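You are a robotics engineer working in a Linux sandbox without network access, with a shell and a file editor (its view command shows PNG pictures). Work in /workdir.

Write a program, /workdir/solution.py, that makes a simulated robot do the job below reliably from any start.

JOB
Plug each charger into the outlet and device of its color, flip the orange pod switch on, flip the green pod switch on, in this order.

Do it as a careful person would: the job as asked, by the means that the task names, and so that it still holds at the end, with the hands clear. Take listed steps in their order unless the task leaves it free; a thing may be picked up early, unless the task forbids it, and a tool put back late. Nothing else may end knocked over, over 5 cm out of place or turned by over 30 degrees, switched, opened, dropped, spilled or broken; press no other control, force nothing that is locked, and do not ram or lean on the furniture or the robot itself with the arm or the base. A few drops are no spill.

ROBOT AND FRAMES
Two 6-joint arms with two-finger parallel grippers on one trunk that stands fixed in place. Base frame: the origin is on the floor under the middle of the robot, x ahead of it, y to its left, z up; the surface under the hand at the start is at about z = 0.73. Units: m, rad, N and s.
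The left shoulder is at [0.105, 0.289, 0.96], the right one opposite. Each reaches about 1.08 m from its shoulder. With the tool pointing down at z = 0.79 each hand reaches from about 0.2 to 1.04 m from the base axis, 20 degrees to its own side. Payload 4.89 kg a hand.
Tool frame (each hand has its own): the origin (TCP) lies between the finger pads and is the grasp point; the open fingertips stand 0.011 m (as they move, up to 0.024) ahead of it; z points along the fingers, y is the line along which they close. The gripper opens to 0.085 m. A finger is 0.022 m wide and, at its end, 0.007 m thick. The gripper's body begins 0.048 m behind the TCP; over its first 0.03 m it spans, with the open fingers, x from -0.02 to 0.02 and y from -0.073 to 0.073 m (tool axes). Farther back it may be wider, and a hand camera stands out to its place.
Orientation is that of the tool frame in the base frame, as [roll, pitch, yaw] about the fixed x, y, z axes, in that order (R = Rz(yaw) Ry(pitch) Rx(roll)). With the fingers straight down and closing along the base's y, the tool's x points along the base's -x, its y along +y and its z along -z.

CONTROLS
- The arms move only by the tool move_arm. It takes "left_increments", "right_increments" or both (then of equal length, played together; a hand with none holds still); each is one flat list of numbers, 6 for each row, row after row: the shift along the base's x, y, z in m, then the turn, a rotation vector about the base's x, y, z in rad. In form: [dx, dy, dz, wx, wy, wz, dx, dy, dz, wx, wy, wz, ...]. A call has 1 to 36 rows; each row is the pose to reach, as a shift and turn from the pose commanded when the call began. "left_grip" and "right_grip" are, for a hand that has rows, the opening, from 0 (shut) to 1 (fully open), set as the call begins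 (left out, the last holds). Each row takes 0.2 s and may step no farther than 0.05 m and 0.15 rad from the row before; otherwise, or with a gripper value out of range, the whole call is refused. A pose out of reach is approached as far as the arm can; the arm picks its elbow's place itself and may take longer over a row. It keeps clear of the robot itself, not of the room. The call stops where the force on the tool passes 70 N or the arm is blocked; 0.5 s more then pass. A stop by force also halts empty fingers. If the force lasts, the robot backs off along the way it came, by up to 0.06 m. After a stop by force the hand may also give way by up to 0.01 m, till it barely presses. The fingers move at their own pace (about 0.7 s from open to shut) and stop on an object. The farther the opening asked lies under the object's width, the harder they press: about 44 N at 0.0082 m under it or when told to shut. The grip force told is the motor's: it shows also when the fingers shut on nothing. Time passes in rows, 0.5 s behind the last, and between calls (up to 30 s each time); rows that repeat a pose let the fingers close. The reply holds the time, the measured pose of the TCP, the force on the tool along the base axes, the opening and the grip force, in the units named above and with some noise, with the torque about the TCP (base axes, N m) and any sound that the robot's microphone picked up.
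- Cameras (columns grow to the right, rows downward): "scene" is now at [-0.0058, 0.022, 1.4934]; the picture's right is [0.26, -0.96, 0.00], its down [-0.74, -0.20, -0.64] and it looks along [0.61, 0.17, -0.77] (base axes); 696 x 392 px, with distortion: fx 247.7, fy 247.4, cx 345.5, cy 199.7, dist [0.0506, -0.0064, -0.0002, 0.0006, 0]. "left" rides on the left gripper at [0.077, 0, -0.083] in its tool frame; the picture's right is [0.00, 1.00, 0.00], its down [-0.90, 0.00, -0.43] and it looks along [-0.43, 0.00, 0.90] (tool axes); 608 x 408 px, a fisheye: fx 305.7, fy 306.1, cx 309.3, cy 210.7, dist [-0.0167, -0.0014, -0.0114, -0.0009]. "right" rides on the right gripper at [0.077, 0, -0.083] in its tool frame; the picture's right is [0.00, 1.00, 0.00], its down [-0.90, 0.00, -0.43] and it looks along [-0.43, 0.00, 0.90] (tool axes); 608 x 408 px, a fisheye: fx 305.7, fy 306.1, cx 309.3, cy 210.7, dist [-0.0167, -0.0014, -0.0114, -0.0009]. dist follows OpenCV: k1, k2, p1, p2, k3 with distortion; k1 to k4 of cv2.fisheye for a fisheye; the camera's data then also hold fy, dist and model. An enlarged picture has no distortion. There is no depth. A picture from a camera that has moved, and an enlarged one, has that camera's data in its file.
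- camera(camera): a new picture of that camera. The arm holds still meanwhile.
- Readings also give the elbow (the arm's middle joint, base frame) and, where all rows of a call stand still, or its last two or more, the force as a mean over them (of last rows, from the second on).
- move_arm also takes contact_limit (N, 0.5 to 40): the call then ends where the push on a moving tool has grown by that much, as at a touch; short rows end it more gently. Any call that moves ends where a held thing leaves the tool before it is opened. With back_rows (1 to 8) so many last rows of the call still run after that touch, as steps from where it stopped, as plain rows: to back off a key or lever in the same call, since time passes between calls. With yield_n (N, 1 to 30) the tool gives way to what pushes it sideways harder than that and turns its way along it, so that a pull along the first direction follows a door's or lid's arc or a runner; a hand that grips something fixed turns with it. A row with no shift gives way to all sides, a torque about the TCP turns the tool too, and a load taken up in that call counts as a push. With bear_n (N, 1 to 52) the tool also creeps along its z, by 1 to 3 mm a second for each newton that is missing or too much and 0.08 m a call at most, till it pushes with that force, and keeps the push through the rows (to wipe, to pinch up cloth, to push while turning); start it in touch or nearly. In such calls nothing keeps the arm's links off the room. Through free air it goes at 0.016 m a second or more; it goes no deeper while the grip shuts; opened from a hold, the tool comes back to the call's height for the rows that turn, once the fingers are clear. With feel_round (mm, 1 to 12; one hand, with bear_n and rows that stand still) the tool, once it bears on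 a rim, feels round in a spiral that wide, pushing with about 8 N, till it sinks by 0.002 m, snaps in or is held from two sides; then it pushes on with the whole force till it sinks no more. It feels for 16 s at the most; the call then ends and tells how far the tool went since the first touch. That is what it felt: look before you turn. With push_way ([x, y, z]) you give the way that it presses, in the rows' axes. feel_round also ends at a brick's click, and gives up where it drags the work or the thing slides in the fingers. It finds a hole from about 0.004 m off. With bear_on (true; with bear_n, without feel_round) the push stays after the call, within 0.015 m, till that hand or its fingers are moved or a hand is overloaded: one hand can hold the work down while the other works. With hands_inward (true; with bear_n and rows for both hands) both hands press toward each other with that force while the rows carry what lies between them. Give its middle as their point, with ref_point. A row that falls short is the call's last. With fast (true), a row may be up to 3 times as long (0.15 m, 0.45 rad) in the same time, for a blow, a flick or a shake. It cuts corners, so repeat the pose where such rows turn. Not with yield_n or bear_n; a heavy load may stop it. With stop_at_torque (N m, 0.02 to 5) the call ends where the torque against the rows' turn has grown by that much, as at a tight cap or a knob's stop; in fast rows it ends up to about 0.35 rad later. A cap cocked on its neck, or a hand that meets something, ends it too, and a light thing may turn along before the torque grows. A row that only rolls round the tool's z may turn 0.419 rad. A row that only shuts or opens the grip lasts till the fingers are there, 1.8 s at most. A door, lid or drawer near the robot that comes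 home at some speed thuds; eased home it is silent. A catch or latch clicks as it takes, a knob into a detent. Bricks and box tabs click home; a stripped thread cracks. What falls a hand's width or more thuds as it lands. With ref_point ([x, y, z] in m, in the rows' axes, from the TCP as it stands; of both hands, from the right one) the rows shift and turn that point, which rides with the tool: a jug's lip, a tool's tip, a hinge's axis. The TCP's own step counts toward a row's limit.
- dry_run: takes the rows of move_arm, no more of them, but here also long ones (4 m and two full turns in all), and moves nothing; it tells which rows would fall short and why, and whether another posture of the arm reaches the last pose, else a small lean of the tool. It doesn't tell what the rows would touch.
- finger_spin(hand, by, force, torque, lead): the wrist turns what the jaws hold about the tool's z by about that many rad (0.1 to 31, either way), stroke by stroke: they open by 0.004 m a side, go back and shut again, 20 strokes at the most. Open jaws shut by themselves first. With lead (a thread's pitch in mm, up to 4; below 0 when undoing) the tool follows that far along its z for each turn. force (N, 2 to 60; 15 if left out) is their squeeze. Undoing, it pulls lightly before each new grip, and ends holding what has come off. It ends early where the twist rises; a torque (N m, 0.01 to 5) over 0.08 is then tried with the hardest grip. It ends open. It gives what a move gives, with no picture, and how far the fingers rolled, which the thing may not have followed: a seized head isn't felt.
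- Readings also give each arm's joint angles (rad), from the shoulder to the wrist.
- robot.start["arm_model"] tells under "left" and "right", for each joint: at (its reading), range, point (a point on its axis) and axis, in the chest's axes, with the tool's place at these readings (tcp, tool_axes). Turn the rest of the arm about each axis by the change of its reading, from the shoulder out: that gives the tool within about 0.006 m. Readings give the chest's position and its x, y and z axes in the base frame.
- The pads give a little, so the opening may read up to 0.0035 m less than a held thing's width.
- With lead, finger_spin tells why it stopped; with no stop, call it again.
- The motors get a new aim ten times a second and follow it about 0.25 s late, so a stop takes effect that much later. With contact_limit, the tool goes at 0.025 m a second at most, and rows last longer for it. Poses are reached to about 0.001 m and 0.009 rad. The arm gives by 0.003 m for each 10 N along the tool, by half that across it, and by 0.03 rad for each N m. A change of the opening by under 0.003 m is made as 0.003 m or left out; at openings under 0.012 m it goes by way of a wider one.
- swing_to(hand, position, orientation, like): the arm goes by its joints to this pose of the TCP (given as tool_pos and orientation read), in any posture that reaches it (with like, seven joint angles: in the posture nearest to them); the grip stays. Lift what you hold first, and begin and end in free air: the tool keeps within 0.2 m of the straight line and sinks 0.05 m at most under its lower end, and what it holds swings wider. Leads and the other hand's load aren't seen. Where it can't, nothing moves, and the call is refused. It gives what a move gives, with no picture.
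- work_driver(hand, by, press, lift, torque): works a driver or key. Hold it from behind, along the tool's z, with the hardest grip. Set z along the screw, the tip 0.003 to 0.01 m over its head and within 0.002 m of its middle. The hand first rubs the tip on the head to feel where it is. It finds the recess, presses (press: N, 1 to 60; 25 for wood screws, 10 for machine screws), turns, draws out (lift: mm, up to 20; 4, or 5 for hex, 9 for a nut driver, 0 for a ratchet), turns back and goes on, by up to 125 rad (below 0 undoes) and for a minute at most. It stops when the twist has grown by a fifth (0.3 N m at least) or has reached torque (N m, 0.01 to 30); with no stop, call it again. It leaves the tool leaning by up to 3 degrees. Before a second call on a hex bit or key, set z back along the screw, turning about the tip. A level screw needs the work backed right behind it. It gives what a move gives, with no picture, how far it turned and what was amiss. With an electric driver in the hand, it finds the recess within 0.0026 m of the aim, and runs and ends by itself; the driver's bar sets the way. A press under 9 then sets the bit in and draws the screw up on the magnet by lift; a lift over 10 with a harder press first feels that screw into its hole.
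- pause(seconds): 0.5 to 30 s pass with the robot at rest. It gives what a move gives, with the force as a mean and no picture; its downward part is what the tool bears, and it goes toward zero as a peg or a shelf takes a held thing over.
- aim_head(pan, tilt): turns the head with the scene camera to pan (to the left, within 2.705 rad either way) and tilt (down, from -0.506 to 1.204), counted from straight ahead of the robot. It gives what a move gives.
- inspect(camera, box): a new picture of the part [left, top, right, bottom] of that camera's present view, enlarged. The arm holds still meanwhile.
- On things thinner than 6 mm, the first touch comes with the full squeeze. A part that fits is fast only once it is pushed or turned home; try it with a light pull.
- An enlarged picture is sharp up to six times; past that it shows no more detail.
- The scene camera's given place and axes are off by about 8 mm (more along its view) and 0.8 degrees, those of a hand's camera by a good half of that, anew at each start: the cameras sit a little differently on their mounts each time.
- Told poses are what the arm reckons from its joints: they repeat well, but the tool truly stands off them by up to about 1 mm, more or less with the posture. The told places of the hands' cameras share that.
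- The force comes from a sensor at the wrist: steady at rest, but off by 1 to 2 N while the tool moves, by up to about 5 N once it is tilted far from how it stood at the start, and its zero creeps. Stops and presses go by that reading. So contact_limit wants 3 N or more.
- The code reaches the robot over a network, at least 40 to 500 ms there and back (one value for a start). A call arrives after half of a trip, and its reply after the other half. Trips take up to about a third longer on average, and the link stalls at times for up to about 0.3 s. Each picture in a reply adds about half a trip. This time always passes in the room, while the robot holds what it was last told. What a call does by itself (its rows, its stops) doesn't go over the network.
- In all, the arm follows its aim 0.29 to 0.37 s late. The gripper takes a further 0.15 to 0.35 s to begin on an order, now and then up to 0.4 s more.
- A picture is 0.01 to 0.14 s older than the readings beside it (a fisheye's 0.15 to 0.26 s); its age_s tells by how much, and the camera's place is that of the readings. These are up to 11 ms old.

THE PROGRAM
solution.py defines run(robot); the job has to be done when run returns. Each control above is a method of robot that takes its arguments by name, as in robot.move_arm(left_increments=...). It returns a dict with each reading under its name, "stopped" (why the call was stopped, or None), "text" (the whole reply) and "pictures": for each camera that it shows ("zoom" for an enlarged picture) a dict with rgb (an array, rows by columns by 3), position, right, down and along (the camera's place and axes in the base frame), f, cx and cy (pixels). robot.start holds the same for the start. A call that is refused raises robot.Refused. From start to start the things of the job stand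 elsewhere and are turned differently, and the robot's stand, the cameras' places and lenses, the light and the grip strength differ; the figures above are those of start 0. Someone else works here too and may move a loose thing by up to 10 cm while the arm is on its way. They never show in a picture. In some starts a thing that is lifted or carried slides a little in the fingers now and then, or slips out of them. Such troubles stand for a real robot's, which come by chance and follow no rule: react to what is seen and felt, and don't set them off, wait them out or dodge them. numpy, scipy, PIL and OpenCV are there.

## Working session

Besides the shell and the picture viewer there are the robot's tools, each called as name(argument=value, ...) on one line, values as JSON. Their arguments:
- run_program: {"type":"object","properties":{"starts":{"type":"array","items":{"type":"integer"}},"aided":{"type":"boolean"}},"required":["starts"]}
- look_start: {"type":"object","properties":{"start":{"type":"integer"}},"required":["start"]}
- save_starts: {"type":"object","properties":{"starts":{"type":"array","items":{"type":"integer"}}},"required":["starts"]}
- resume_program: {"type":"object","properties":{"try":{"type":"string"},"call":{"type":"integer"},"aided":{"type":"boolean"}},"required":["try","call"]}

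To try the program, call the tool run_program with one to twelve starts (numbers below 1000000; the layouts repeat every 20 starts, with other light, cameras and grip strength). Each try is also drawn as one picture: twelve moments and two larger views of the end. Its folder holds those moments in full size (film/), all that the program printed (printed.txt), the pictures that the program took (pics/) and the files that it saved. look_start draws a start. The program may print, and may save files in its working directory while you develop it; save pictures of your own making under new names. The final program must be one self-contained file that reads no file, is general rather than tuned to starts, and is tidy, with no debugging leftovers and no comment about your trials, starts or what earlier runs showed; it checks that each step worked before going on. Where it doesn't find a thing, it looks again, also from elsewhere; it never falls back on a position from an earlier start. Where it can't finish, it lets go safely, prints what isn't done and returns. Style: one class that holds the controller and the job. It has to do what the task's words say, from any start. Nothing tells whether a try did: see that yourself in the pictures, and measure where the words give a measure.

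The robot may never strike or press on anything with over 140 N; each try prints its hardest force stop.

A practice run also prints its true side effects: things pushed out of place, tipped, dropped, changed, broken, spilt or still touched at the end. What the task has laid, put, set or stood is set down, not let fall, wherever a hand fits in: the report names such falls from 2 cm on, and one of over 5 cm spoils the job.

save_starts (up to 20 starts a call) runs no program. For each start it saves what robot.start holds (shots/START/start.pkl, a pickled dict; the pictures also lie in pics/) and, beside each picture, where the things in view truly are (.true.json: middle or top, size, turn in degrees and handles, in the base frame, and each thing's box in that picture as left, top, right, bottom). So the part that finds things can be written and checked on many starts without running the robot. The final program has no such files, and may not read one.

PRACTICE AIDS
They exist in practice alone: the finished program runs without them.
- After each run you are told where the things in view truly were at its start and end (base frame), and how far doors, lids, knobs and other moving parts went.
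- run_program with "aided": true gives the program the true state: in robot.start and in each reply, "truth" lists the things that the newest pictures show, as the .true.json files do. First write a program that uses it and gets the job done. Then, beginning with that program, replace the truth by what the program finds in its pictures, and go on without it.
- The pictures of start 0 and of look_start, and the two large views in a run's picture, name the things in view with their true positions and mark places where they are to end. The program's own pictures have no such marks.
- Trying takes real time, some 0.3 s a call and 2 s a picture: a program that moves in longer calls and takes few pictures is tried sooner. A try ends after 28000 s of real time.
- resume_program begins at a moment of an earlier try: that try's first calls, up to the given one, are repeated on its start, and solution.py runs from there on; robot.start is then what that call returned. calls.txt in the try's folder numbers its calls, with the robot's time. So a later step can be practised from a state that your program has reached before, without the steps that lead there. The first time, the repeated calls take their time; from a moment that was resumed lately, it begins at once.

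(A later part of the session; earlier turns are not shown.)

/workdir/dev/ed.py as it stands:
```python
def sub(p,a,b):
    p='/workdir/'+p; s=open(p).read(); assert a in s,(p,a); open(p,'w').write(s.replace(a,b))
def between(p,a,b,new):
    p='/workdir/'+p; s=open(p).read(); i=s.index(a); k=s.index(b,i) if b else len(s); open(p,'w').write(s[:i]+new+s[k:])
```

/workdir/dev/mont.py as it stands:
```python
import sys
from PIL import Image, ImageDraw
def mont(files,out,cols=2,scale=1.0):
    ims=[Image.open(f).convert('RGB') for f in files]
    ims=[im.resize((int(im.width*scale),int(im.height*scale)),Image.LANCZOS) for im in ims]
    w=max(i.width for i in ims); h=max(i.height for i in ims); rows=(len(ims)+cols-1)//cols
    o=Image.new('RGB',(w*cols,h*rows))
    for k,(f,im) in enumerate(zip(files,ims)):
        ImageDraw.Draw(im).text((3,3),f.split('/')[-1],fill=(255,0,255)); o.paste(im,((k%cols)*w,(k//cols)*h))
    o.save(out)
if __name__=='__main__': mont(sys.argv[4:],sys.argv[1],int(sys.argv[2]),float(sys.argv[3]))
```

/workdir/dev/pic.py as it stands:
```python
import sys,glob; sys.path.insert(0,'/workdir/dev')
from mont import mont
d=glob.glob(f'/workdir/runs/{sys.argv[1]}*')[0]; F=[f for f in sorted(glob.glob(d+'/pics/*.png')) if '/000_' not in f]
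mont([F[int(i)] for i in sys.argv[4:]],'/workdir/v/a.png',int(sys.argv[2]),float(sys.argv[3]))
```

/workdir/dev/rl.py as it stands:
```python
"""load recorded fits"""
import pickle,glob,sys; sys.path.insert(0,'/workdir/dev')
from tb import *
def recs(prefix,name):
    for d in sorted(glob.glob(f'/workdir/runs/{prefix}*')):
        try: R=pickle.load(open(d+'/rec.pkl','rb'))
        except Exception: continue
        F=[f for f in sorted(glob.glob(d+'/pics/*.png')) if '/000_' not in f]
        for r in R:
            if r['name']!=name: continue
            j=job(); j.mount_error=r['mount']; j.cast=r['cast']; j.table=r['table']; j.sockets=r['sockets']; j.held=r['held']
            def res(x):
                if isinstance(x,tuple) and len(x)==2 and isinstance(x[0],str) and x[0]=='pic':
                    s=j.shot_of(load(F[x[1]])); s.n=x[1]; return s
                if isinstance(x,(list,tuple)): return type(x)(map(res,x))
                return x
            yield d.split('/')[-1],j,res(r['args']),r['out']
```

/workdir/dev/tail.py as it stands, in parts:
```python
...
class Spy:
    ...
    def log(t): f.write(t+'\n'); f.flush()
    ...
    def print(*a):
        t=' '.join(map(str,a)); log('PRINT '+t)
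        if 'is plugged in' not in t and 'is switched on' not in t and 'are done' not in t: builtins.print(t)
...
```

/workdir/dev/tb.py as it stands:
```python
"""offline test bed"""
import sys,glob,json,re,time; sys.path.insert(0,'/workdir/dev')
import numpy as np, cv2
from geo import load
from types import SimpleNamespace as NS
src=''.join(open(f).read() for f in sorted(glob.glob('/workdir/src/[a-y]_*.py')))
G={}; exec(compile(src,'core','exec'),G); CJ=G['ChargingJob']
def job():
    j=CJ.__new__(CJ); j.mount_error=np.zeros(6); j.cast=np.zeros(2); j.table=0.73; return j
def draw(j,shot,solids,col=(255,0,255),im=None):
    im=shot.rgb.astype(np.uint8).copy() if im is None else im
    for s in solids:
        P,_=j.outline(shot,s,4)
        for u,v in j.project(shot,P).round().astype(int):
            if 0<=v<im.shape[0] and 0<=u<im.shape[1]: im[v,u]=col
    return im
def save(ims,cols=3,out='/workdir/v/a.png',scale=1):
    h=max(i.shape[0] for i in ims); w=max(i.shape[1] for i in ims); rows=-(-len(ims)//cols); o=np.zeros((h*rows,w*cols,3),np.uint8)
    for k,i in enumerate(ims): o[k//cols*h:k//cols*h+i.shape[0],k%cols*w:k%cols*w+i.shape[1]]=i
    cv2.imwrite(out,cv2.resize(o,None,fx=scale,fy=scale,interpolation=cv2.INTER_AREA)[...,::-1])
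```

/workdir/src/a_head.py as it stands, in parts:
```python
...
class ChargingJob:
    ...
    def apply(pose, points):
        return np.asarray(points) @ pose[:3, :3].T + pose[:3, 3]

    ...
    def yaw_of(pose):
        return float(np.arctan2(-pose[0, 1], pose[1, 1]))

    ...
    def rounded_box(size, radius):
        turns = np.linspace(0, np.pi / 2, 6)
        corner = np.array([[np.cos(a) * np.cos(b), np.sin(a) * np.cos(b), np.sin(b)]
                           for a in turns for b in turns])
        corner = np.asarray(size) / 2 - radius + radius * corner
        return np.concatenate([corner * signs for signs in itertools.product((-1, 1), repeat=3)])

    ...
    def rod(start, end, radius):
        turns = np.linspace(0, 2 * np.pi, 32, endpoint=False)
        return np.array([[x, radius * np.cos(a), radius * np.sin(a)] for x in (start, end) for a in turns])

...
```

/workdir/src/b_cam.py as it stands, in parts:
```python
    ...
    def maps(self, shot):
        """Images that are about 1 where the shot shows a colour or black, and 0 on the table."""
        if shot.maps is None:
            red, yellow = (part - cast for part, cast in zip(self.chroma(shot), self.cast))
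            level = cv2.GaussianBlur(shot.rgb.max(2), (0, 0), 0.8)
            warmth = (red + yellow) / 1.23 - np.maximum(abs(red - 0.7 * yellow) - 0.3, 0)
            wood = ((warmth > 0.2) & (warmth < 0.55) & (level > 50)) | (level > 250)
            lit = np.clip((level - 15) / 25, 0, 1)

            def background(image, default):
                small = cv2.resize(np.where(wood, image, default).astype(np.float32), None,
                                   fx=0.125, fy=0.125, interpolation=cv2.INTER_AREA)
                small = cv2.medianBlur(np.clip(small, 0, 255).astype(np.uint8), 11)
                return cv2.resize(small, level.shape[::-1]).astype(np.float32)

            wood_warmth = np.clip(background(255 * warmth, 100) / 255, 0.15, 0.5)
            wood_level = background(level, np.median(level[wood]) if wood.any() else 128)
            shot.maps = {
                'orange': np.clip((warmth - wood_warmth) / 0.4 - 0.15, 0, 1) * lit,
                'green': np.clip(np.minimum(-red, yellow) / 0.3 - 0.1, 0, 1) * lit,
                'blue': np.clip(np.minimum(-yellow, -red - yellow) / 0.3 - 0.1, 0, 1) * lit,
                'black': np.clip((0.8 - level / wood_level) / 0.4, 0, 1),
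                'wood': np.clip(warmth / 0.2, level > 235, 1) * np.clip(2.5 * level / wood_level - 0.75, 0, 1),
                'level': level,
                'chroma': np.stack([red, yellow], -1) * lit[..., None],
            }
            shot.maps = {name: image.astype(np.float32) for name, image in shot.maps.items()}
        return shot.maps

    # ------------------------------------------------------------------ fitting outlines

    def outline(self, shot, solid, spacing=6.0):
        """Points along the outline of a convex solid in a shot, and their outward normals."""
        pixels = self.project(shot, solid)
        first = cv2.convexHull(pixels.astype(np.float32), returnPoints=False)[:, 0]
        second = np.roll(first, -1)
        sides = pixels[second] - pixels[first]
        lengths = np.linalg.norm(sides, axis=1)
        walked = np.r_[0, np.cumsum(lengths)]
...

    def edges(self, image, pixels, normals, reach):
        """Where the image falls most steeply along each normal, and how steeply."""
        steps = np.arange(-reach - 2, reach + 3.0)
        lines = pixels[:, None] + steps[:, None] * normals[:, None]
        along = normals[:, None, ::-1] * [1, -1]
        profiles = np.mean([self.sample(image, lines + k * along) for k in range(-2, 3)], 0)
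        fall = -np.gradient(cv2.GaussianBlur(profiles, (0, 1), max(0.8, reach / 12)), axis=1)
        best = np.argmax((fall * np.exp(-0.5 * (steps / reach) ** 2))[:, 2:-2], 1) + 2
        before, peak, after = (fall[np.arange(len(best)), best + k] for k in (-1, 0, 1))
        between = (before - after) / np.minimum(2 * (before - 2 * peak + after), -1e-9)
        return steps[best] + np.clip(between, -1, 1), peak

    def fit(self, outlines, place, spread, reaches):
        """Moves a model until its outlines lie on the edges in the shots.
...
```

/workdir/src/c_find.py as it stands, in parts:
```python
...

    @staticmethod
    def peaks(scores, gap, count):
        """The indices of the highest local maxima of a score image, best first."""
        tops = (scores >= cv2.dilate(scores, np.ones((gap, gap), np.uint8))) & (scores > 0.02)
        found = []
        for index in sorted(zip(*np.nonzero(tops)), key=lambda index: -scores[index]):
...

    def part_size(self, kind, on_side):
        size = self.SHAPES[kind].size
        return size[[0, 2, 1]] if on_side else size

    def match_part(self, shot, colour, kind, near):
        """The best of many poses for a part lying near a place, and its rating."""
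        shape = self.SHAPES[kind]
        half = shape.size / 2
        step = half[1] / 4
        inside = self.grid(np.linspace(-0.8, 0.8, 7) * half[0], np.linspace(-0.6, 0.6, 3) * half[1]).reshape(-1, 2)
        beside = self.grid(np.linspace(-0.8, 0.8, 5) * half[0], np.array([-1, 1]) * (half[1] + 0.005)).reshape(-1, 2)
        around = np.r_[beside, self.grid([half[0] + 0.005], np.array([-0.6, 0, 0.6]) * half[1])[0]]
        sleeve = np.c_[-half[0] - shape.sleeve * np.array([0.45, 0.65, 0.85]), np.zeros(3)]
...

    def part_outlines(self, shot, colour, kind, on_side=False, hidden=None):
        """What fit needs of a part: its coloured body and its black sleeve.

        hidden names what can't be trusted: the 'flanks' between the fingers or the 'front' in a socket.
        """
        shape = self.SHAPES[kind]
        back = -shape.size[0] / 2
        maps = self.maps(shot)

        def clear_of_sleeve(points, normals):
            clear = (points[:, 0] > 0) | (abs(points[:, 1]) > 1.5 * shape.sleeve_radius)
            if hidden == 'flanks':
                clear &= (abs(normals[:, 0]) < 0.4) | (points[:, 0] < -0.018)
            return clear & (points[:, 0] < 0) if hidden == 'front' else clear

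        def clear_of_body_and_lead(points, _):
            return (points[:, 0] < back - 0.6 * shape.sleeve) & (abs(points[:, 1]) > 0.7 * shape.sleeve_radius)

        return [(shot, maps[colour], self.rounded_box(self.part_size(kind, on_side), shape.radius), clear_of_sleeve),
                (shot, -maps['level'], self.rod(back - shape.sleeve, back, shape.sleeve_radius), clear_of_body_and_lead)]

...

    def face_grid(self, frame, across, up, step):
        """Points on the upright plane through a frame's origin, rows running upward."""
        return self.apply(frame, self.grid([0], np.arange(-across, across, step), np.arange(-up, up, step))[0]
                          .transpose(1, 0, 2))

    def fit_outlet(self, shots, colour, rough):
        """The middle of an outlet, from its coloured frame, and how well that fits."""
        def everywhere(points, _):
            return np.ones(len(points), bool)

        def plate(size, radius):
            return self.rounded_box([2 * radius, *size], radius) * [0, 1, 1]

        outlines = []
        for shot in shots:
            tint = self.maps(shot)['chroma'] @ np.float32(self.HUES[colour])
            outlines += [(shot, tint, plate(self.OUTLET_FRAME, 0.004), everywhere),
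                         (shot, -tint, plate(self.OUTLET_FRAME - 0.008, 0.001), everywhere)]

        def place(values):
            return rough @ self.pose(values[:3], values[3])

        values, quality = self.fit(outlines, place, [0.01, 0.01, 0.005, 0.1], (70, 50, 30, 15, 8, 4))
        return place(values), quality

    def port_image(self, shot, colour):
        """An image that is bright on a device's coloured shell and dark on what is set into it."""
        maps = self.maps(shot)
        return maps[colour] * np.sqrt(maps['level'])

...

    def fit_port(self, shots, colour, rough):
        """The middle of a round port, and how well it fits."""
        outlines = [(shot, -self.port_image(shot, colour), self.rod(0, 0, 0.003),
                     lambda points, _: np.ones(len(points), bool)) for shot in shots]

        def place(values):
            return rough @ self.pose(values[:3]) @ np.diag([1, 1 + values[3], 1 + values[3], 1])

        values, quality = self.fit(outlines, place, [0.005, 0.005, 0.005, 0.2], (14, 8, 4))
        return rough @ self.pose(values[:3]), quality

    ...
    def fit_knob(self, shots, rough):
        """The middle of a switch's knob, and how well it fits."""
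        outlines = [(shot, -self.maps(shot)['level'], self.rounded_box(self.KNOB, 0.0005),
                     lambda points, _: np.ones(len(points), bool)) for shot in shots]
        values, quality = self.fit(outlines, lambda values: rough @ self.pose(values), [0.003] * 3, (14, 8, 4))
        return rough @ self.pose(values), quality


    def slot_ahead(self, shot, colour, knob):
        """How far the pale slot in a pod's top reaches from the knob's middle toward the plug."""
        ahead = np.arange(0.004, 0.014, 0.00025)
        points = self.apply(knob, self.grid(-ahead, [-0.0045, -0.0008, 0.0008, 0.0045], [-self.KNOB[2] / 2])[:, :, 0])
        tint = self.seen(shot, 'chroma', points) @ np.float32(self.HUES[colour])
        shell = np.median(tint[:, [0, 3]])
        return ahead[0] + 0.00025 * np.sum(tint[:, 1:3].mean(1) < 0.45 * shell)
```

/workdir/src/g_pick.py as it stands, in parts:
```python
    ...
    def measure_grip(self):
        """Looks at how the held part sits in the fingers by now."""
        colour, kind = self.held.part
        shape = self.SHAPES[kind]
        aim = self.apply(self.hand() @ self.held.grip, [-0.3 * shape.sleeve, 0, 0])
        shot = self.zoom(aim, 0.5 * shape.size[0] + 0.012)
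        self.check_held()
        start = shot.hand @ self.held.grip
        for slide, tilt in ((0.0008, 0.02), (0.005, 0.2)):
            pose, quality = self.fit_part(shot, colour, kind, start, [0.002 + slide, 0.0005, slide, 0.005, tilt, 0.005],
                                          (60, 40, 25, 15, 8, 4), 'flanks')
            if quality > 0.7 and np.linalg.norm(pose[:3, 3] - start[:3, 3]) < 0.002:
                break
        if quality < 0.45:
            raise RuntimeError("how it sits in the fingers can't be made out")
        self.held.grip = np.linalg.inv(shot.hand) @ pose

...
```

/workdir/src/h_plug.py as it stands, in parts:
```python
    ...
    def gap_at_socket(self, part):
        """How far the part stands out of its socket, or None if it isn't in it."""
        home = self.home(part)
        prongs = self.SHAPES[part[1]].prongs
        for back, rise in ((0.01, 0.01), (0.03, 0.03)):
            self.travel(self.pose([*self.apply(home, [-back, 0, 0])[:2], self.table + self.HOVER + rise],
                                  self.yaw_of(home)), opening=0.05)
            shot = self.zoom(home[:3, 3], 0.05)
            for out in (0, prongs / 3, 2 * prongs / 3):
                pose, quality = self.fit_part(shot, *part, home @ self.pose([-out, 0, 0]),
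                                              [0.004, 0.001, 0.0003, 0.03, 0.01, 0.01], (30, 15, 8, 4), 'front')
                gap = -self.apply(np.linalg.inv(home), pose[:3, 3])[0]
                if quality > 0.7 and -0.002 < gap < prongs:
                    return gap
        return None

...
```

```bash
cd /workdir; N=$(wc -l < runs/016_start95/log.txt); grep -n "PRINT" runs/016_start95/log.txt | tail -6 | cut -c1-100; python3 dev/lg.py 016_start95 $((N-34)) $N m | cut -c1-175 | grep -v fit_ | tail -24; python3 dev/pic.py 016_start95 3 0.6 29 30 35
```

```text
1165:PRINT orange plug: a pose is out of reach; trying again
1302:PRINT orange plug: a pose is out of reach; trying again
1405:PRINT green plug: it isn't in its socket; trying again
1459:PRINT green plug: a pose is out of reach; trying again
1501:PRINT stopping: a pose is out of reach
1504:PRINT not done: plugging in the orange plug, plugging in the green plug, plugging in the blue p
1472   #1119 t1674 d[240.0 249.9 0.1 1.5 1.0 -3.1] {grip: 1.0} p[0.618 0.55 0.9951] o[-3.14 0.301 -3.138] F[0.7 -0.7 -1.0] w0.0849  
1474   #1121 t1677 d[-240.1 0.0 -0.5 1.5 1.0 -3.1] {grip: 1.0} p[0.3778 0.5496 0.9944] o[3.139 0.295 3.135] F[0.4 -0.2 -0.3] w0.0849  
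1476   #1123 t1681 d[310.1 -379.6 0.2 -2.5 -5.0 5.8] {grip: 1.0} p[0.688 0.1699 0.9945] o[3.14 0.306 -3.137] F[0.7 -0.6 -0.6] w0.0849  
1478   #1125 t1684 d[-240.1 0.1 0.1 -1.5 6.0 -5.1] {grip: 1.0} p[0.448 0.1708 0.9948] o[-3.138 0.298 3.138] F[0.8 -0.7 -0.3] w0.0849  
1480   #1127 t1687 d[239.9 249.2 -0.2 3.4 -2.0 4.7] {grip: 1.0} p[0.6878 0.4194 0.9946] o[3.136 0.298 -3.14] F[0.5 -1.3 -0.1] w0.0849  
1482   #1129 t1690 d[-239.9 0.6 0.0 -5.3 -2.0 -3.2] {grip: 1.0} p[0.448 0.4202 0.9942] o[-3.141 0.3 3.138] F[1.4 -1.2 0.0] w0.0849  
1484   #1131 t1693 d[239.9 249.8 0.4 0.6 -0.0 3.8] {grip: 1.0} p[0.6877 0.6699 0.9947] o[-3.14 0.302 -3.138] F[0.7 -1.2 -0.2] w0.0849  
1486   #1133 t1696 d[-239.8 0.1 -0.1 1.5 2.0 -3.1] {grip: 1.0} p[0.4488 0.6696 0.9952] o[-3.14 0.302 -3.14] F[0.6 -0.9 -0.5] w0.0849  
1488   #1135 t1700 d[109.1 -489.6 -0.6 1.5 2.0 -1.1] {grip: 1.0} p[0.557 0.1797 0.9942] o[3.136 0.299 3.137] F[0.7 -0.1 -0.3] w0.0849  
1490   #1137 t1702 d[0.9 -249.7 0.4 -5.3 -1.0 2.9] {grip: 1.0} p[0.5578 -0.0698 0.9946] o[-3.137 0.297 -3.138] F[0.5 -0.6 -0.4] w0.0849  
1492   #1139 t1706 d[-239.9 249.8 0.0 4.4 -3.0 -2.2] {grip: 1.0} p[0.3182 0.1804 0.9939] o[-3.138 0.3 3.14] F[0.7 -0.8 -0.1] w0.0849  
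1494   #1141 t1708 d[-0.3 -250.4 0.7 3.4 -0.0 2.7] {grip: 1.0} p[0.3176 -0.0696 0.9951] o[3.14 0.298 3.14] F[0.8 -0.5 -0.2] w0.0849  
1496   #1143 t1712 d[240.3 499.6 -0.5 -1.5 -2.0 1.1] {grip: 1.0} p[0.5582 0.43 0.9951] o[-3.142 0.298 3.14] F[0.6 -0.9 -0.5] w0.0849  
1498   #1145 t1715 d[-240.3 0.0 -0.5 -0.4 -2.0 1.5] {grip: 1.0} p[0.3441 0.4297 0.9944] o[3.14 0.305 3.14] F[1.2 -0.9 -0.5] w0.0849  
1499   #1146 t1716 d[-26.2 0.3 0.2 -1.5 5.0 1.1] {grip: 1.0} p[0.3431 0.4293 0.9944] o[3.141 0.304 3.14] F[0.8 -0.4 -0.6] w0.0849  
1500   #1147 t1717 d[-25.2 0.7 0.2 -0.6 4.0 1.4] {grip: 1.0} p[0.3431 0.4293 0.9945] o[3.141 0.304 3.14] F[0.7 -0.6 -0.5] w0.0849  
1501 PRINT stopping: a pose is out of reach
1502 > recover ()
1503   #1148 t1718 d[0.0 0.0 0.0 0.0 0.0 0.0]  p[0.3431 0.4293 0.9945] o[3.141 0.304 3.14] F[0.8 -0.5 -0.3] w0.0849  
1504 PRINT not done: plugging in the orange plug plugging in the green plug plugging in the blue plug switching on the orange pod switching on the green pod
1505 sockets {('orange' 'charger')=<[769.8 534.5 772.8] ypr[0.0 0.0 0.0]> ('green' 'charger')=<[770.0 449.8 772.8] ypr[0.0 0.0 0.0]> ('blue' 'charger')=<[769.8 364.8 772.8] yp
```

View /workdir/v/a.png

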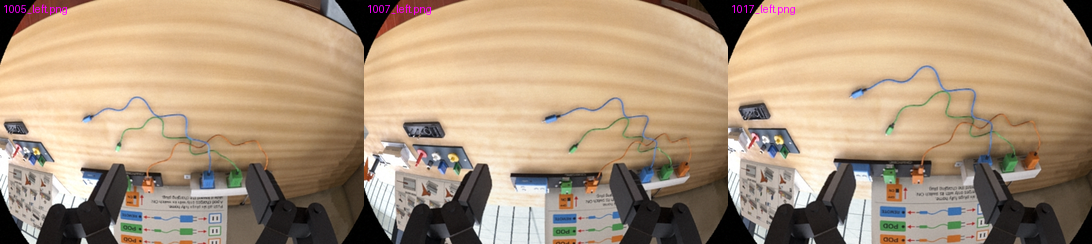

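```bash
cd /workdir; sed -i "s|sorted(glob.glob(d+'/pics/\*.png'))|sorted(glob.glob(d+'/pics/*.png'),key=lambda f:int(f.split('/')[-1].split('_')[0]))|" dev/pic.py dev/rl.py; python3 dev/pic.py 016_start95 3 0.6 29 30 35; for s in 97 98; do grep "^> \(tow\|take\|stand\|press\|search\|set_down\)" runs/016_start$s/log.txt | cut -c1-26 | tr '\n' ' '; echo; done
```

```text
> take ((orange charger) { > tow ((green charger) {po > tow ((green charger) {po > search (((green charger) > search (((green charger) > search (((green charger) > search (((green charger) > take ((green charger) {p > take ((blue charger) {po > search (((orange plug) ( > take ((orange plug) {pos > take ((green plug) {pose > take ((blue plug) {pose= 
> tow ((orange charger) {p > take ((orange charger) { > take ((green charger) {p > take ((blue charger) {po > search (((orange plug) ( > take ((orange plug) {pos > search (((green plug)) [ > search (((green plug)) [ > search (((green plug)) [ > tow ((green plug) {pose= > take ((green plug) {pose > take ((blue plug) {pose= 
```

View /workdir/v/a.png

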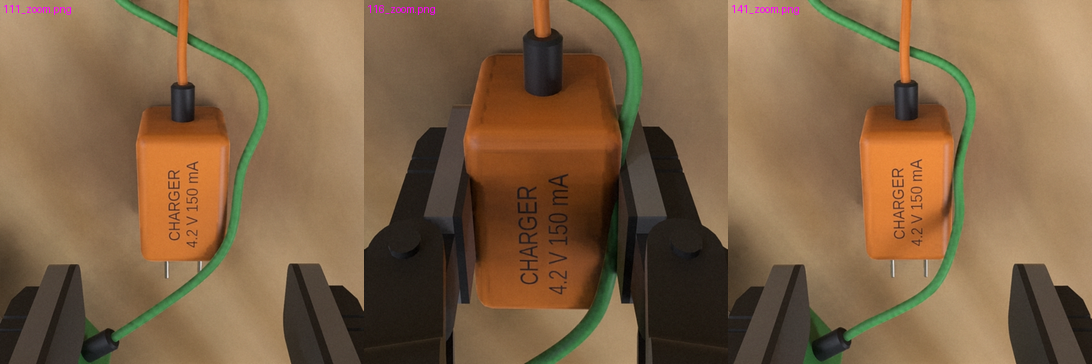

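```bash
cd /workdir; a=$(grep -n "^> examine ((green charger" runs/016_start97/log.txt | head -1 | cut -d: -f1); b=$(grep -n "^> take ((green charger" runs/016_start97/log.txt | head -1 | cut -d: -f1); python3 dev/lg.py 016_start97 $a $b | cut -c1-170; sed -n "$a,${b}p" runs/016_start97/log.txt | grep "contact_limit: 8\|'contact_limit': 8" | cut -c1-200; echo; a=$(grep -n "^> examine ((green plug" runs/016_start98/log.txt | head -1 | cut -d: -f1); b=$(grep -n "^> take ((green plug" runs/016_start98/log.txt | head -1 | cut -d: -f1); python3 dev/lg.py 016_start98 $a $((b+12)) | cut -c1-170;  sed -n "$a,${b}p" runs/016_start98/log.txt | grep "inspect" | sed 's/\(pic[0-9]*\).*\(\[greenP[^t]*t[0-9]*\).*/\1 \2/' | cut -c1-100
```

```text
124 fit_lying pic27 green charger {pose=<[580.3 495.5 746.6] ypr[71.5 0.0 0.0]> quality=0.75 on_side=False} T[580 497 747] y-18.0 t90
125 fit_lying pic27 blue charger {pose=<[510.9 467.4 746.6] ypr[-55.5 0.0 0.0]> quality=0.2683 on_side=False} T[507 455 747] y-31.0 t90
128 < plan_grasp {hand=<[579.4 492.7 757.4] ypr[71.5 0.0 0.0]> opening=0.041 width=0.03 along=-0.003 firm=False cost=10.5 leads=[..]} 
129 > tow ((green charger) {pose=<[580.3, 49
141 fit_lying pic28 green charger {pose=<[560.6 535.5 746.6] ypr[71.3 0.0 0.0]> quality=0.8346 on_side=False} T[561 536 747] y-18.0 t90
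144 < plan_grasp {hand=<[557.4 526.0 757.4] ypr[71.3 0.0 0.0]> opening=0.041 width=0.03 along=-0.01 firm=False cost=11.1 leads=[..]} 
145 > tow ((green charger) {pose=<[560.6, 53
157 fit_lying pic29 green charger {pose=<[518.9 546.7 746.6] ypr[65.6 0.0 0.0]> quality=0.25 on_side=False} T[521 547 747] y-15.0 t90
158 > search (((green charger)) [0.5209, 0.5
175 fit_lying pic37 green charger {pose=<[514.7 554.4 746.6] ypr[87.8 0.0 0.0]> quality=0.2339 on_side=False} T[521 547 747] y-15.0 t90
176 > search (((green charger)) [0.52, 0.543
193 fit_lying pic45 green charger {pose=<[518.6 546.5 746.6] ypr[65.6 0.0 0.0]> quality=0.2126 on_side=False} T[521 547 747] y-15.0 t90
194 > search (((green charger)) [0.5199, 0.5
211 fit_lying pic53 green charger {pose=<[514.6 553.2 746.6] ypr[87.4 0.0 0.0]> quality=0.246 on_side=False} T[521 547 747] y-15.0 t90
212 > search (((green charger)) [0.5184, 0.5
229 fit_lying pic61 green charger {pose=<[521.2 545.8 746.6] ypr[74.7 0.0 0.0]> quality=0.8661 on_side=False} T[521 547 747] y-15.0 t90
232 < plan_grasp {hand=<[520.4 542.9 757.4] ypr[74.7 0.0 0.0]> opening=0.041 width=0.03 along=-0.003 firm=True cost=2 leads=()} 
  #81 t110 d[-20.0, 40.0, 0.0, 0.0, 0.0, 0.0] {'contact_limit': 8} p[0.5595, 0.5321, 0.7592] o[3.14, 0.002, -1.897] F[0.9, -1.4, -1.5] w0.0299  
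  #91 t127 d[-40.0, 10.0, 0.0, 0.0, 0.0, 0.0] {'contact_limit': 8} p[0.5173, 0.5361, 0.7595] o[3.14, 0.001, -1.897] F[3.3, -0.8, -1.5] w0.0299  

318 fit_lying pic44 green plug {pose=<[659.9 156.2 736.2] ypr[-69.4 0.0 0.0]> quality=0.7193 on_side=False} T[659 158 740] y-132.0 t79
321 fit_lying pic45 green plug {pose=<[658.8 155.2 736.2] ypr[-66.7 0.0 0.0]> quality=0.4107 on_side=False} T[659 158 740] y-132.0 t79
322 > search (((green plug)) [0.6599, 0.1562
339 fit_lying pic53 green plug {pose=<[660.1 155.5 736.2] ypr[-62.6 0.0 0.0]> quality=0.2632 on_side=False} T[659 158 740] y-132.0 t79
340 > search (((green plug)) [0.6609, 0.1566
357 fit_lying pic61 green plug {pose=<[659.0 155.0 736.2] ypr[-66.4 0.0 0.0]> quality=0.375 on_side=False} T[659 158 740] y-132.0 t79
358 > search (((green plug)) [0.6577, 0.1572
375 fit_lying pic69 green plug {pose=<[658.7 155.1 736.2] ypr[-65.9 0.0 0.0]> quality=0.4821 on_side=False} T[659 158 740] y-132.0 t79
378 < plan_grasp {hand=<[664.8 141.4 758.7] ypr[-65.9 0.0 0.0]> opening=0.019 width=0.012 along=0.015 firm=False cost=13.3 leads=()} 
379 > tow ((green plug) {pose=<[658.7, 155.1
391 fit_lying pic70 green plug {pose=<[642.6 146.7 736.2] ypr[-79.7 0.0 0.0]> quality=0.6429 on_side=False} T[642 148 739] y-90.0 t80
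394 fit_lying pic71 green plug {pose=<[641.9 146.5 736.2] ypr[-78.5 0.0 0.0]> quality=0.9107 on_side=False} T[642 148 739] y-90.0 t80
397 < plan_grasp {hand=<[641.1 150.5 755.7] ypr[-78.5 0.0 0.0]> opening=0.023 width=0.012 along=-0.004 firm=True cost=0.2 leads=()} 
402 < take None grip=<[3.9 0.3 -19.6] ypr[-0.3 0.0 0.4]>}
405 fit_part pic72 green plug (<[641.5 146.0 736.2] ypr[-78.5 0.1 -0.0]> 0.6667) T[641 148 738] y-80.0 t80
406 fit_part pic72 green plug (<[641.2 146.6 738.1] ypr[-78.5 9.3 -0.0]> 0.9444) T[641 148 738] y-80.0 t80
  #179 inspect pic44 [greenP [659, 158, 740] y-132.0 t79
  #181 inspect pic45 [greenP [659, 158, 740] y-132.0 t79
  #197 inspect pic53 [greenP [659, 158, 740] y-132.0 t79
  #213 inspect pic61 [greenP [659, 158, 740] y-132.0 t79
  #229 inspect pic69 [greenP [659, 158, 740] y-132.0 t79
  #239 inspect pic70 [greenP [642, 148, 739] y-90.0 t80
  #241 inspect pic71 [greenP [642, 148, 739] y-90.0 t80
```

```bash
cd /workdir; python3 dev/pic.py 016_start97 4 0.5 27 28 29 61; cp v/a.png v/b.png;  python3 dev/pic.py 016_start98 4 0.5 44 45 71 72; python3 -c "
from PIL import Image
a=Image.open('v/b.png');b=Image.open('v/a.png');c=Image.new('RGB',(max(a.width,b.width),a.height+b.height));c.paste(a,(0,0));c.paste(b,(0,a.height));c.save('v/a.png')"
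```

```text
(no output)
```

View /workdir/v/a.png

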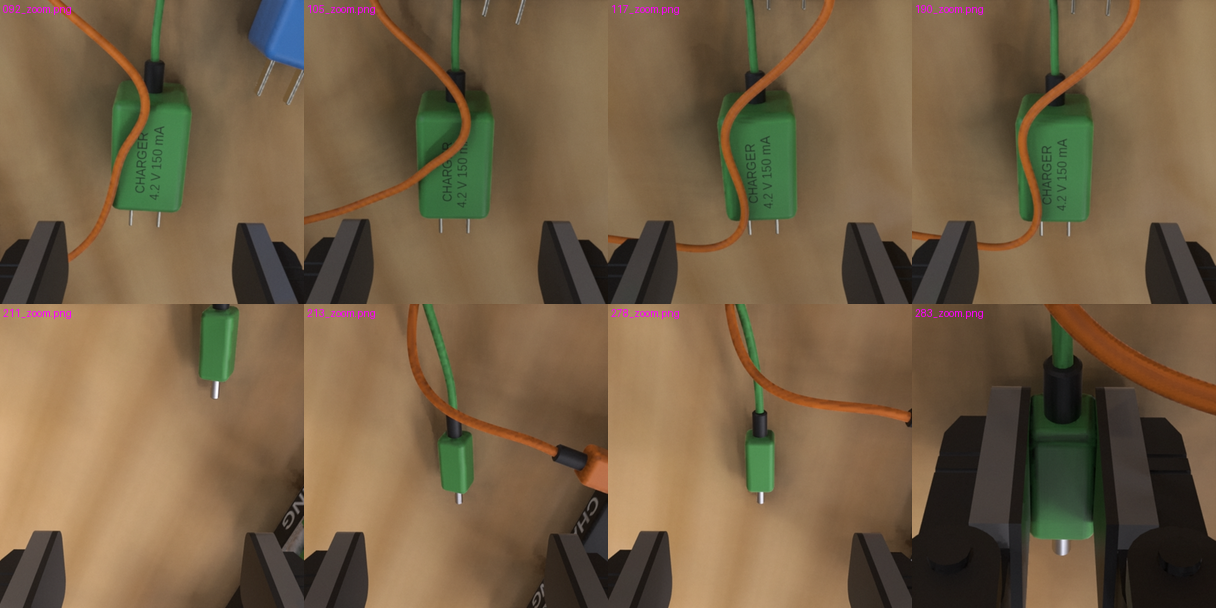

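```bash
cd /workdir/dev; cat tb.py ed.py; cat > e1.py <<'EOF'
from ed import *
p='../src/c_find.py'
between(p,"    def part_size(self","    def match_part(","")
between(p,"    def part_outlines(","    def face_grid(",'''    def part_outlines(self, shot, colour, kind, roll=0.0, hidden=None):
        """What fit needs of a part: its coloured body and its black sleeve.

        hidden names what can't be trusted: the 'flanks' between the fingers or the 'front' in a socket.
        """
        shape = self.SHAPES[kind]
        back = -shape.size[0] / 2
        body = self.apply(self.pose(roll=roll), self.rounded_box(shape.size, shape.radius))
        sleeve = self.rod(back - shape.sleeve, back, shape.sleeve_radius)
        maps = self.maps(shot)

        def clear_of_sleeve(points, normals):
            clear = (points[:, 0] > 0) | (abs(points[:, 1]) > 1.5 * shape.sleeve_radius)
            if hidden == 'flanks':
                clear &= (abs(normals[:, 0]) < 0.4) | (points[:, 0] < -0.018)
            return clear & (points[:, 0] < 0) if hidden == 'front' else clear

        def clear_of_body_and_lead(points, _):
            return (points[:, 0] < back - 0.6 * shape.sleeve) & (abs(points[:, 1]) > 0.7 * shape.sleeve_radius)

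        return [(shot, maps[colour], body, clear_of_sleeve), (shot, -maps['level'], sleeve, clear_of_body_and_lead)]

    def fit_part(self, shot, colour, kind, start, spread, reaches, **model):
        """The pose of a part that is near start, and how well it fits."""
        def place(values):
            return start @ self.pose(values[:3], *values[3:])

        values, quality = self.fit(self.part_outlines(shot, colour, kind, **model), place, spread, reaches)
        return place(values), quality

    def fit_lying(self, shot, colour, kind, rough):
        """The exact pose of a part on the table, how well it fits, and whether it lies on its side.

        A plug is so light that its lead can prop it up or hold it on an edge.
        """
        size = self.SHAPES[kind].size
        lies = [(0, size[2] / 2, 1e-4), (np.pi / 2, size[1] / 2, 1e-4)]
        if kind == 'plug':
            lies[1:] = [(roll, 0.7 * size[2], 0.1) for roll in (0, np.pi / 4)]
        results = []
        for swerve, (roll, height, lean) in itertools.product((0, -0.17, 0.17), lies):
            start = self.pose([*rough[:2, 3], self.table + height], self.yaw_of(rough) + swerve)
            pose, quality = self.fit_part(shot, colour, kind, start, [0.005, 0.005, 0.01 * lean, 0.2, lean, lean],
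                                          (24, 14, 8, 4), roll=roll)
            results.append(SimpleNamespace(pose=self.pose(pose[:3, 3], self.yaw_of(pose)), quality=quality,
                                           on_side=roll > 1))
            if quality > 0.85:
                break
        return max(results, key=lambda result: result.quality)

''')
between(p,"    def fit_port(","    @staticmethod\n    def triangulate",'''    def fit_port(self, shot, colour, rough):
        """The middle of a round port in the upright plane through rough, and how well it fits."""
        def place(values):
            return rough @ self.pose([0, *values[:2]]) @ np.diag([1, 1 + values[2], 1 + values[3], 1])

        outline = shot, -self.port_image(shot, colour), self.rod(0, 0, 0.003), self.everywhere
        values, quality = self.fit([outline], place, [0.003, 0.003, 0.2, 0.2], (14, 8, 4))
        return place(values)[:3, 3], quality

''')
sub(p,'''        def everywhere(points, _):
            return np.ones(len(points), bool)

''','')
s=open(p).read()
s=s.replace("0.004), everywhere)","0.004), self.everywhere)").replace("0.001), everywhere)","0.001), self.everywhere)")
s=s.replace('''self.rounded_box(self.KNOB, 0.0005),
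                     lambda points, _: np.ones(len(points), bool)) for shot in shots]''','''self.rounded_box(self.KNOB, 0.0005), self.everywhere)
                    for shot in shots]''').replace("quality\n\n\n    def slot_ahead","quality\n\n    def slot_ahead")
open(p,'w').write(s)
sub('../src/b_cam.py','''    def edges(self''','''    @staticmethod
    def everywhere(points, _):
        return np.ones(len(points), bool)

    def edges(self''')
sub('../src/g_pick.py',"(60, 40, 25, 15, 8, 4), 'flanks')","(60, 40, 25, 15, 8, 4), hidden='flanks')")
sub('../src/h_plug.py',"(30, 15, 8, 4), 'front')","(30, 15, 8, 4), hidden='front')")
EOF
python3 e1.py; cat > t_ly.py <<'EOF'
from rl import *
import re,time
def truths(d):
    T={}
    for l in open(f'/workdir/runs/{d}/log.txt'):
        m=re.match(r'  #\d+ (?:inspect|camera) pic(\d+) ',l)
        if m: T[int(m[1])]={a:(np.array(eval(b)),float(c),float(t)) for a,b,c,t in re.findall(r'\[(\w+) (\[.*?\]) y(\S+) t(\d+)\]',l)}
    return T
cache={}; rows=[]
for pre in ('015','016'):
  for d,j,a,o in recs(pre,'fit_lying'):
    T=cache.setdefault(d,None) or truths(d); cache[d]=T
    t=T.get(a[0].n,{}).get(a[1]+a[2][0].upper())
    if d.endswith('95') and a[0].n>47: continue
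    t0=time.time(); n=j.fit_lying(*a); t0=time.time()-t0
    e=lambda r: np.linalg.norm(r.pose[:2,3]*1e3-t[0][:2]) if t else -1
    rows.append((d,a[0].n,a[1],a[2],o.quality,e(o),n.quality,e(n),n.on_side,t0))
for r in rows:
    if r[6]<0.75 or r[4]<0.7 or r[7]>4 or r[8]: print('%s %d %s %s old %.2f %.1f new %.2f %.1f %s %.2fs'%r)
print(len(rows),np.mean([r[-1] for r in rows]))
EOF
python3 t_ly.py
```

```text
"""offline test bed"""
import sys,glob,json,re,time; sys.path.insert(0,'/workdir/dev')
import numpy as np, cv2
from geo import load
from types import SimpleNamespace as NS
src=''.join(open(f).read() for f in sorted(glob.glob('/workdir/src/[a-y]_*.py')))
G={}; exec(compile(src,'core','exec'),G); CJ=G['ChargingJob']
def job():
    j=CJ.__new__(CJ); j.mount_error=np.zeros(6); j.cast=np.zeros(2); j.table=0.73; return j
def draw(j,shot,solids,col=(255,0,255),im=None):
    im=shot.rgb.astype(np.uint8).copy() if im is None else im
    for s in solids:
        P,_=j.outline(shot,s,4)
        for u,v in j.project(shot,P).round().astype(int):
            if 0<=v<im.shape[0] and 0<=u<im.shape[1]: im[v,u]=col
    return im
def save(ims,cols=3,out='/workdir/v/a.png',scale=1):
    h=max(i.shape[0] for i in ims); w=max(i.shape[1] for i in ims); rows=-(-len(ims)//cols); o=np.zeros((h*rows,w*cols,3),np.uint8)
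    for k,i in enumerate(ims): o[k//cols*h:k//cols*h+i.shape[0],k%cols*w:k%cols*w+i.shape[1]]=i
    cv2.imwrite(out,cv2.resize(o,None,fx=scale,fy=scale,interpolation=cv2.INTER_AREA)[...,::-1])
def sub(p,a,b):
    p='/workdir/'+p; s=open(p).read(); assert a in s,(p,a); open(p,'w').write(s.replace(a,b))
def between(p,a,b,new):
    p='/workdir/'+p; s=open(p).read(); i=s.index(a); k=s.index(b,i) if b else len(s); open(p,'w').write(s[:i]+new+s[k:])
015_start85 36 green plug old 0.14 102.9 new 0.14 102.9 False 0.04s
015_start88 24 green charger old 0.07 17.2 new 0.07 17.2 True 0.05s
015_start88 28 green charger old 0.74 1.6 new 0.74 1.6 False 0.05s
015_start88 43 green plug old 0.54 1.1 new 0.54 1.1 False 0.04s
015_start88 47 blue plug old 0.31 74.0 new 0.31 74.0 False 0.04s
015_start89 42 blue plug old 0.29 93.6 new 0.29 93.6 False 0.04s
015_start90 40 green plug old 0.33 84.7 new 0.33 84.7 False 0.04s
015_start92 28 green charger old 0.56 2.3 new 0.56 2.3 False 0.04s
015_start92 41 green plug old 0.73 0.2 new 0.73 0.2 False 0.04s
015_start92 46 blue plug old 0.24 196.7 new 0.24 196.7 False 0.04s
016_start92 28 green charger old 0.55 2.2 new 0.55 2.2 False 0.04s
016_start93 43 orange plug old 0.74 1.0 new 0.74 1.0 False 0.04s
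016_start94 24 green charger old 0.34 9.8 new 0.34 9.8 False 0.04s
016_start95 45 green plug old 0.17 7.1 new 0.17 7.1 False 0.03s
016_start97 27 blue charger old 0.27 13.0 new 0.27 13.0 False 0.05s
016_start97 29 green charger old 0.25 2.2 new 0.25 2.2 False 0.06s
016_start97 37 green charger old 0.23 9.7 new 0.23 9.7 False 0.06s
016_start97 45 green charger old 0.21 2.4 new 0.21 2.4 False 0.05s
016_start97 53 green charger old 0.25 8.9 new 0.25 8.9 False 0.06s
016_start97 74 green plug old 0.19 214.4 new 0.19 214.4 False 0.05s
016_start97 74 blue plug old 0.47 301.9 new 0.47 301.9 False 0.04s
016_start98 24 green charger old 0.15 15.5 new 0.15 15.5 False 0.05s
016_start98 44 green plug old 0.72 2.0 new 0.72 2.0 False 0.04s
016_start98 45 green plug old 0.41 2.8 new 0.41 2.8 False 0.04s
016_start98 53 green plug old 0.26 2.7 new 0.26 2.7 False 0.05s
016_start98 61 green plug old 0.38 3.0 new 0.38 3.0 False 0.05s
016_start98 69 green plug old 0.48 2.9 new 0.48 2.9 False 0.05s
016_start98 70 green plug old 0.64 1.4 new 0.64 1.4 False 0.05s
016_start99 41 blue plug old 0.45 88.6 new 0.45 88.6 False 0.04s
167 0.04459835383706464Traceback (most recent call last):
  File "/workdir/dev/e1.py", line 3, in <module>
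    between(p,"    def part_size(self","    def match_part(","")
    ~~~~~~~^^^^^^^^^^^^^^^^^^^^^^^^^^^^^^^^^^^^^^^^^^^^^^^^^^^^^
  File "/workdir/dev/ed.py", line 4, in between
    p='/workdir/'+p; s=open(p).read(); i=s.index(a); k=s.index(b,i) if b else len(s); open(p,'w').write(s[:i]+new+s[k:])
                       ~~~~^^^
FileNotFoundError: [Errno 2] No such file or directory: '/workdir/../src/c_find.py'
```

```bash
cd /workdir/dev; sed -i "s|'\.\./src|'src|g; s|s=open(p).read()|s=open('../'+p).read()|; s|open(p,'w')|open('../'+p,'w')|" e1.py; python3 e1.py && python3 t_ly.py
```

```text
015_start85 36 green plug old 0.14 102.9 new 0.26 106.6 False 0.13s
015_start88 24 green charger old 0.07 17.2 new 0.08 18.6 True 0.12s
015_start88 28 green charger old 0.74 1.6 new 0.74 1.6 False 0.13s
015_start88 43 green plug old 0.54 1.1 new 0.54 1.1 False 0.16s
015_start88 47 blue plug old 0.31 74.0 new 0.31 74.0 False 0.15s
015_start89 42 blue plug old 0.29 93.6 new 0.61 89.3 False 0.14s
015_start90 40 green plug old 0.33 84.7 new 0.36 86.4 False 0.14s
015_start92 28 green charger old 0.56 2.3 new 0.56 2.3 False 0.11s
015_start92 46 blue plug old 0.24 196.7 new 0.29 196.7 False 0.13s
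016_start92 28 green charger old 0.55 2.2 new 0.55 2.2 False 0.12s
016_start93 43 orange plug old 0.74 1.0 new 0.74 1.0 False 0.16s
016_start94 24 green charger old 0.34 9.8 new 0.34 9.8 False 0.10s
016_start95 45 green plug old 0.17 7.1 new 0.29 6.4 False 0.14s
016_start97 27 blue charger old 0.27 13.0 new 0.27 13.0 False 0.09s
016_start97 29 green charger old 0.25 2.2 new 0.45 1.8 True 0.11s
016_start97 37 green charger old 0.23 9.7 new 0.23 9.7 False 0.11s
016_start97 45 green charger old 0.21 2.4 new 0.22 2.7 False 0.12s
016_start97 53 green charger old 0.25 8.9 new 0.27 9.1 False 0.11s
016_start97 74 green plug old 0.19 214.4 new 0.22 212.0 False 0.12s
016_start97 74 blue plug old 0.47 301.9 new 0.47 301.9 False 0.15s
016_start98 24 green charger old 0.15 15.5 new 0.15 15.5 False 0.13s
016_start98 45 green plug old 0.41 2.8 new 0.56 2.0 False 0.15s
016_start98 53 green plug old 0.26 2.7 new 0.62 2.1 False 0.16s
016_start98 61 green plug old 0.38 3.0 new 0.68 2.0 False 0.15s
016_start98 69 green plug old 0.48 2.9 new 0.76 1.9 False 0.14s
016_start98 70 green plug old 0.64 1.4 new 0.88 0.5 False 0.07s
016_start99 41 blue plug old 0.45 88.6 new 0.45 88.6 False 0.12s
167 0.0698158755273876
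```

```bash
cd /workdir/dev; cat > t2.py <<'EOF'
from rl import *
ims=[]
for d,j,a,o in recs('016_start97','fit_lying'):
    if a[0].n in (29,37,45,53) and a[1]=='green':
        n=j.fit_lying(*a); S=j.SHAPES['charger']; b=j.rounded_box(S.size,S.radius)
        m=(np.dstack([j.maps(a[0])['green']]*3)*160+a[0].rgb*0.35).astype(np.uint8)
        im=draw(j,a[0],[j.apply(a[3],b)],(255,0,0),m); im=draw(j,a[0],[j.apply(n.pose,b)],(0,255,255),im); ims.append(im[60:500,100:500])
save(ims,4,scale=0.7)
EOF
python3 t2.py
```

```text
(no output)
```

View /workdir/v/a.png

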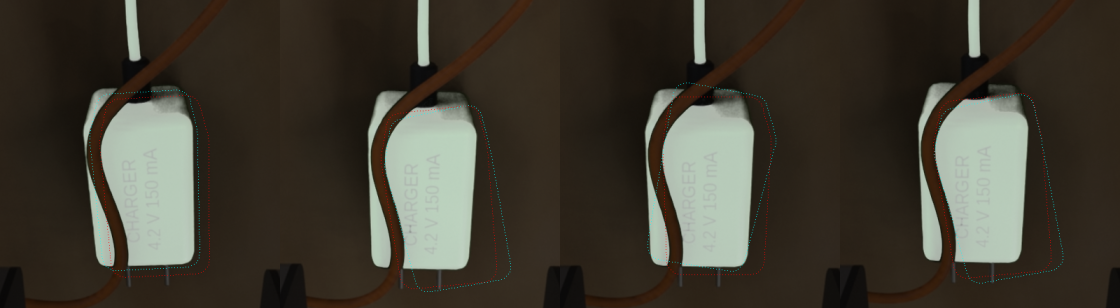

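```bash
cd /workdir/dev; cat > e2.py <<'EOF'
from ed import *
sub('src/b_cam.py','''            shot.maps = {name: image.astype(np.float32) for name, image in shot.maps.items()}
        return shot.maps
''','''            shot.maps = {name: image.astype(np.float32) for name, image in shot.maps.items()}
            if shot.lens is None:
                shot.maps.update({colour: self.bridged(shot, colour) for colour in self.COLOURS})
        return shot.maps

    def bridged(self, shot, colour):
        """A colour's map in an enlarged shot, filled in where a lead of another colour crosses it."""
        crossed = np.max([shot.maps[other] for other in self.COLOURS if other != colour], 0)
        span = 2 * int(0.025 * shot.focal[0]) + 1
        closed = cv2.morphologyEx(shot.maps[colour], cv2.MORPH_CLOSE, np.ones((span, span), np.uint8))
        return np.where(cv2.dilate(crossed, np.ones((9, 9), np.uint8)) > 0.4, closed, shot.maps[colour])
''')
EOF
python3 e2.py; cat > t_ly.py.tmp <<'EOF'
EOF
sed -i 's/t0=time.time(); n=j.fit_lying(\*a); t0=time.time()-t0/t0=time.time(); j.open_table=lambda p:1; sp=max(j.spot_part(a[0],a[1],a[2],a[3][:3,3],0.03),key=lambda s:s[1],default=(a[3],0)); n=j.fit_lying(*a[:3],sp[0]); n.on_side=f"{n.on_side} r{sp[1]:.2f}"; t0=time.time()-t0/; s/ or r\[8\]:/ or r[8][0]=="T":/' t_ly.py; python3 t_ly.py
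```

```text
015_start85 36 green plug old 0.14 102.9 new 0.27 100.4 False r0.38 0.22s
015_start88 24 green charger old 0.07 17.2 new 0.08 21.3 False r0.40 0.16s
015_start88 43 green plug old 0.54 1.1 new 0.62 1.0 False r0.74 0.17s
015_start88 47 blue plug old 0.31 74.0 new 0.32 74.9 False r0.55 0.19s
015_start89 42 blue plug old 0.29 93.6 new 0.67 90.4 False r0.26 0.16s
015_start90 40 green plug old 0.33 84.7 new 0.42 88.3 False r0.34 0.17s
015_start92 28 green charger old 0.56 2.3 new 0.56 2.3 False r1.69 0.15s
015_start92 46 blue plug old 0.24 196.7 new 0.29 196.7 False r0.35 0.16s
016_start92 28 green charger old 0.55 2.2 new 0.55 2.2 False r1.73 0.13s
016_start93 43 orange plug old 0.74 1.0 new 0.74 1.0 False r0.95 0.17s
016_start94 24 green charger old 0.34 9.8 new 0.08 22.2 True r0.35 0.14s
016_start95 45 green plug old 0.17 7.1 new 0.29 4.7 False r0.32 0.17s
016_start97 27 blue charger old 0.27 13.0 new 0.08 29.3 False r0.21 0.14s
016_start97 29 green charger old 0.25 2.2 new 0.89 1.2 False r1.43 0.07s
016_start97 37 green charger old 0.23 9.7 new 0.85 1.3 False r1.46 0.07s
016_start97 45 green charger old 0.21 2.4 new 0.90 1.4 False r1.48 0.07s
016_start97 53 green charger old 0.25 8.9 new 0.87 1.3 False r1.36 0.07s
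016_start97 74 green plug old 0.19 214.4 new 0.11 214.8 False r0.30 0.13s
016_start97 74 blue plug old 0.47 301.9 new 0.39 302.0 False r0.24 0.13s
016_start98 24 green charger old 0.15 15.5 new 0.15 15.5 False r0.00 0.10s
016_start98 45 green plug old 0.41 2.8 new 0.56 2.1 False r1.55 0.16s
016_start98 53 green plug old 0.26 2.7 new 0.64 2.1 False r1.50 0.15s
016_start98 61 green plug old 0.38 3.0 new 0.71 2.1 False r1.50 0.14s
016_start98 69 green plug old 0.48 2.9 new 0.66 2.0 False r1.51 0.15s
016_start98 70 green plug old 0.64 1.4 new 0.88 0.5 False r1.59 0.08s
016_start99 41 blue plug old 0.45 88.6 new 0.29 87.8 False r0.32 0.17s
167 0.09207198862544076
```

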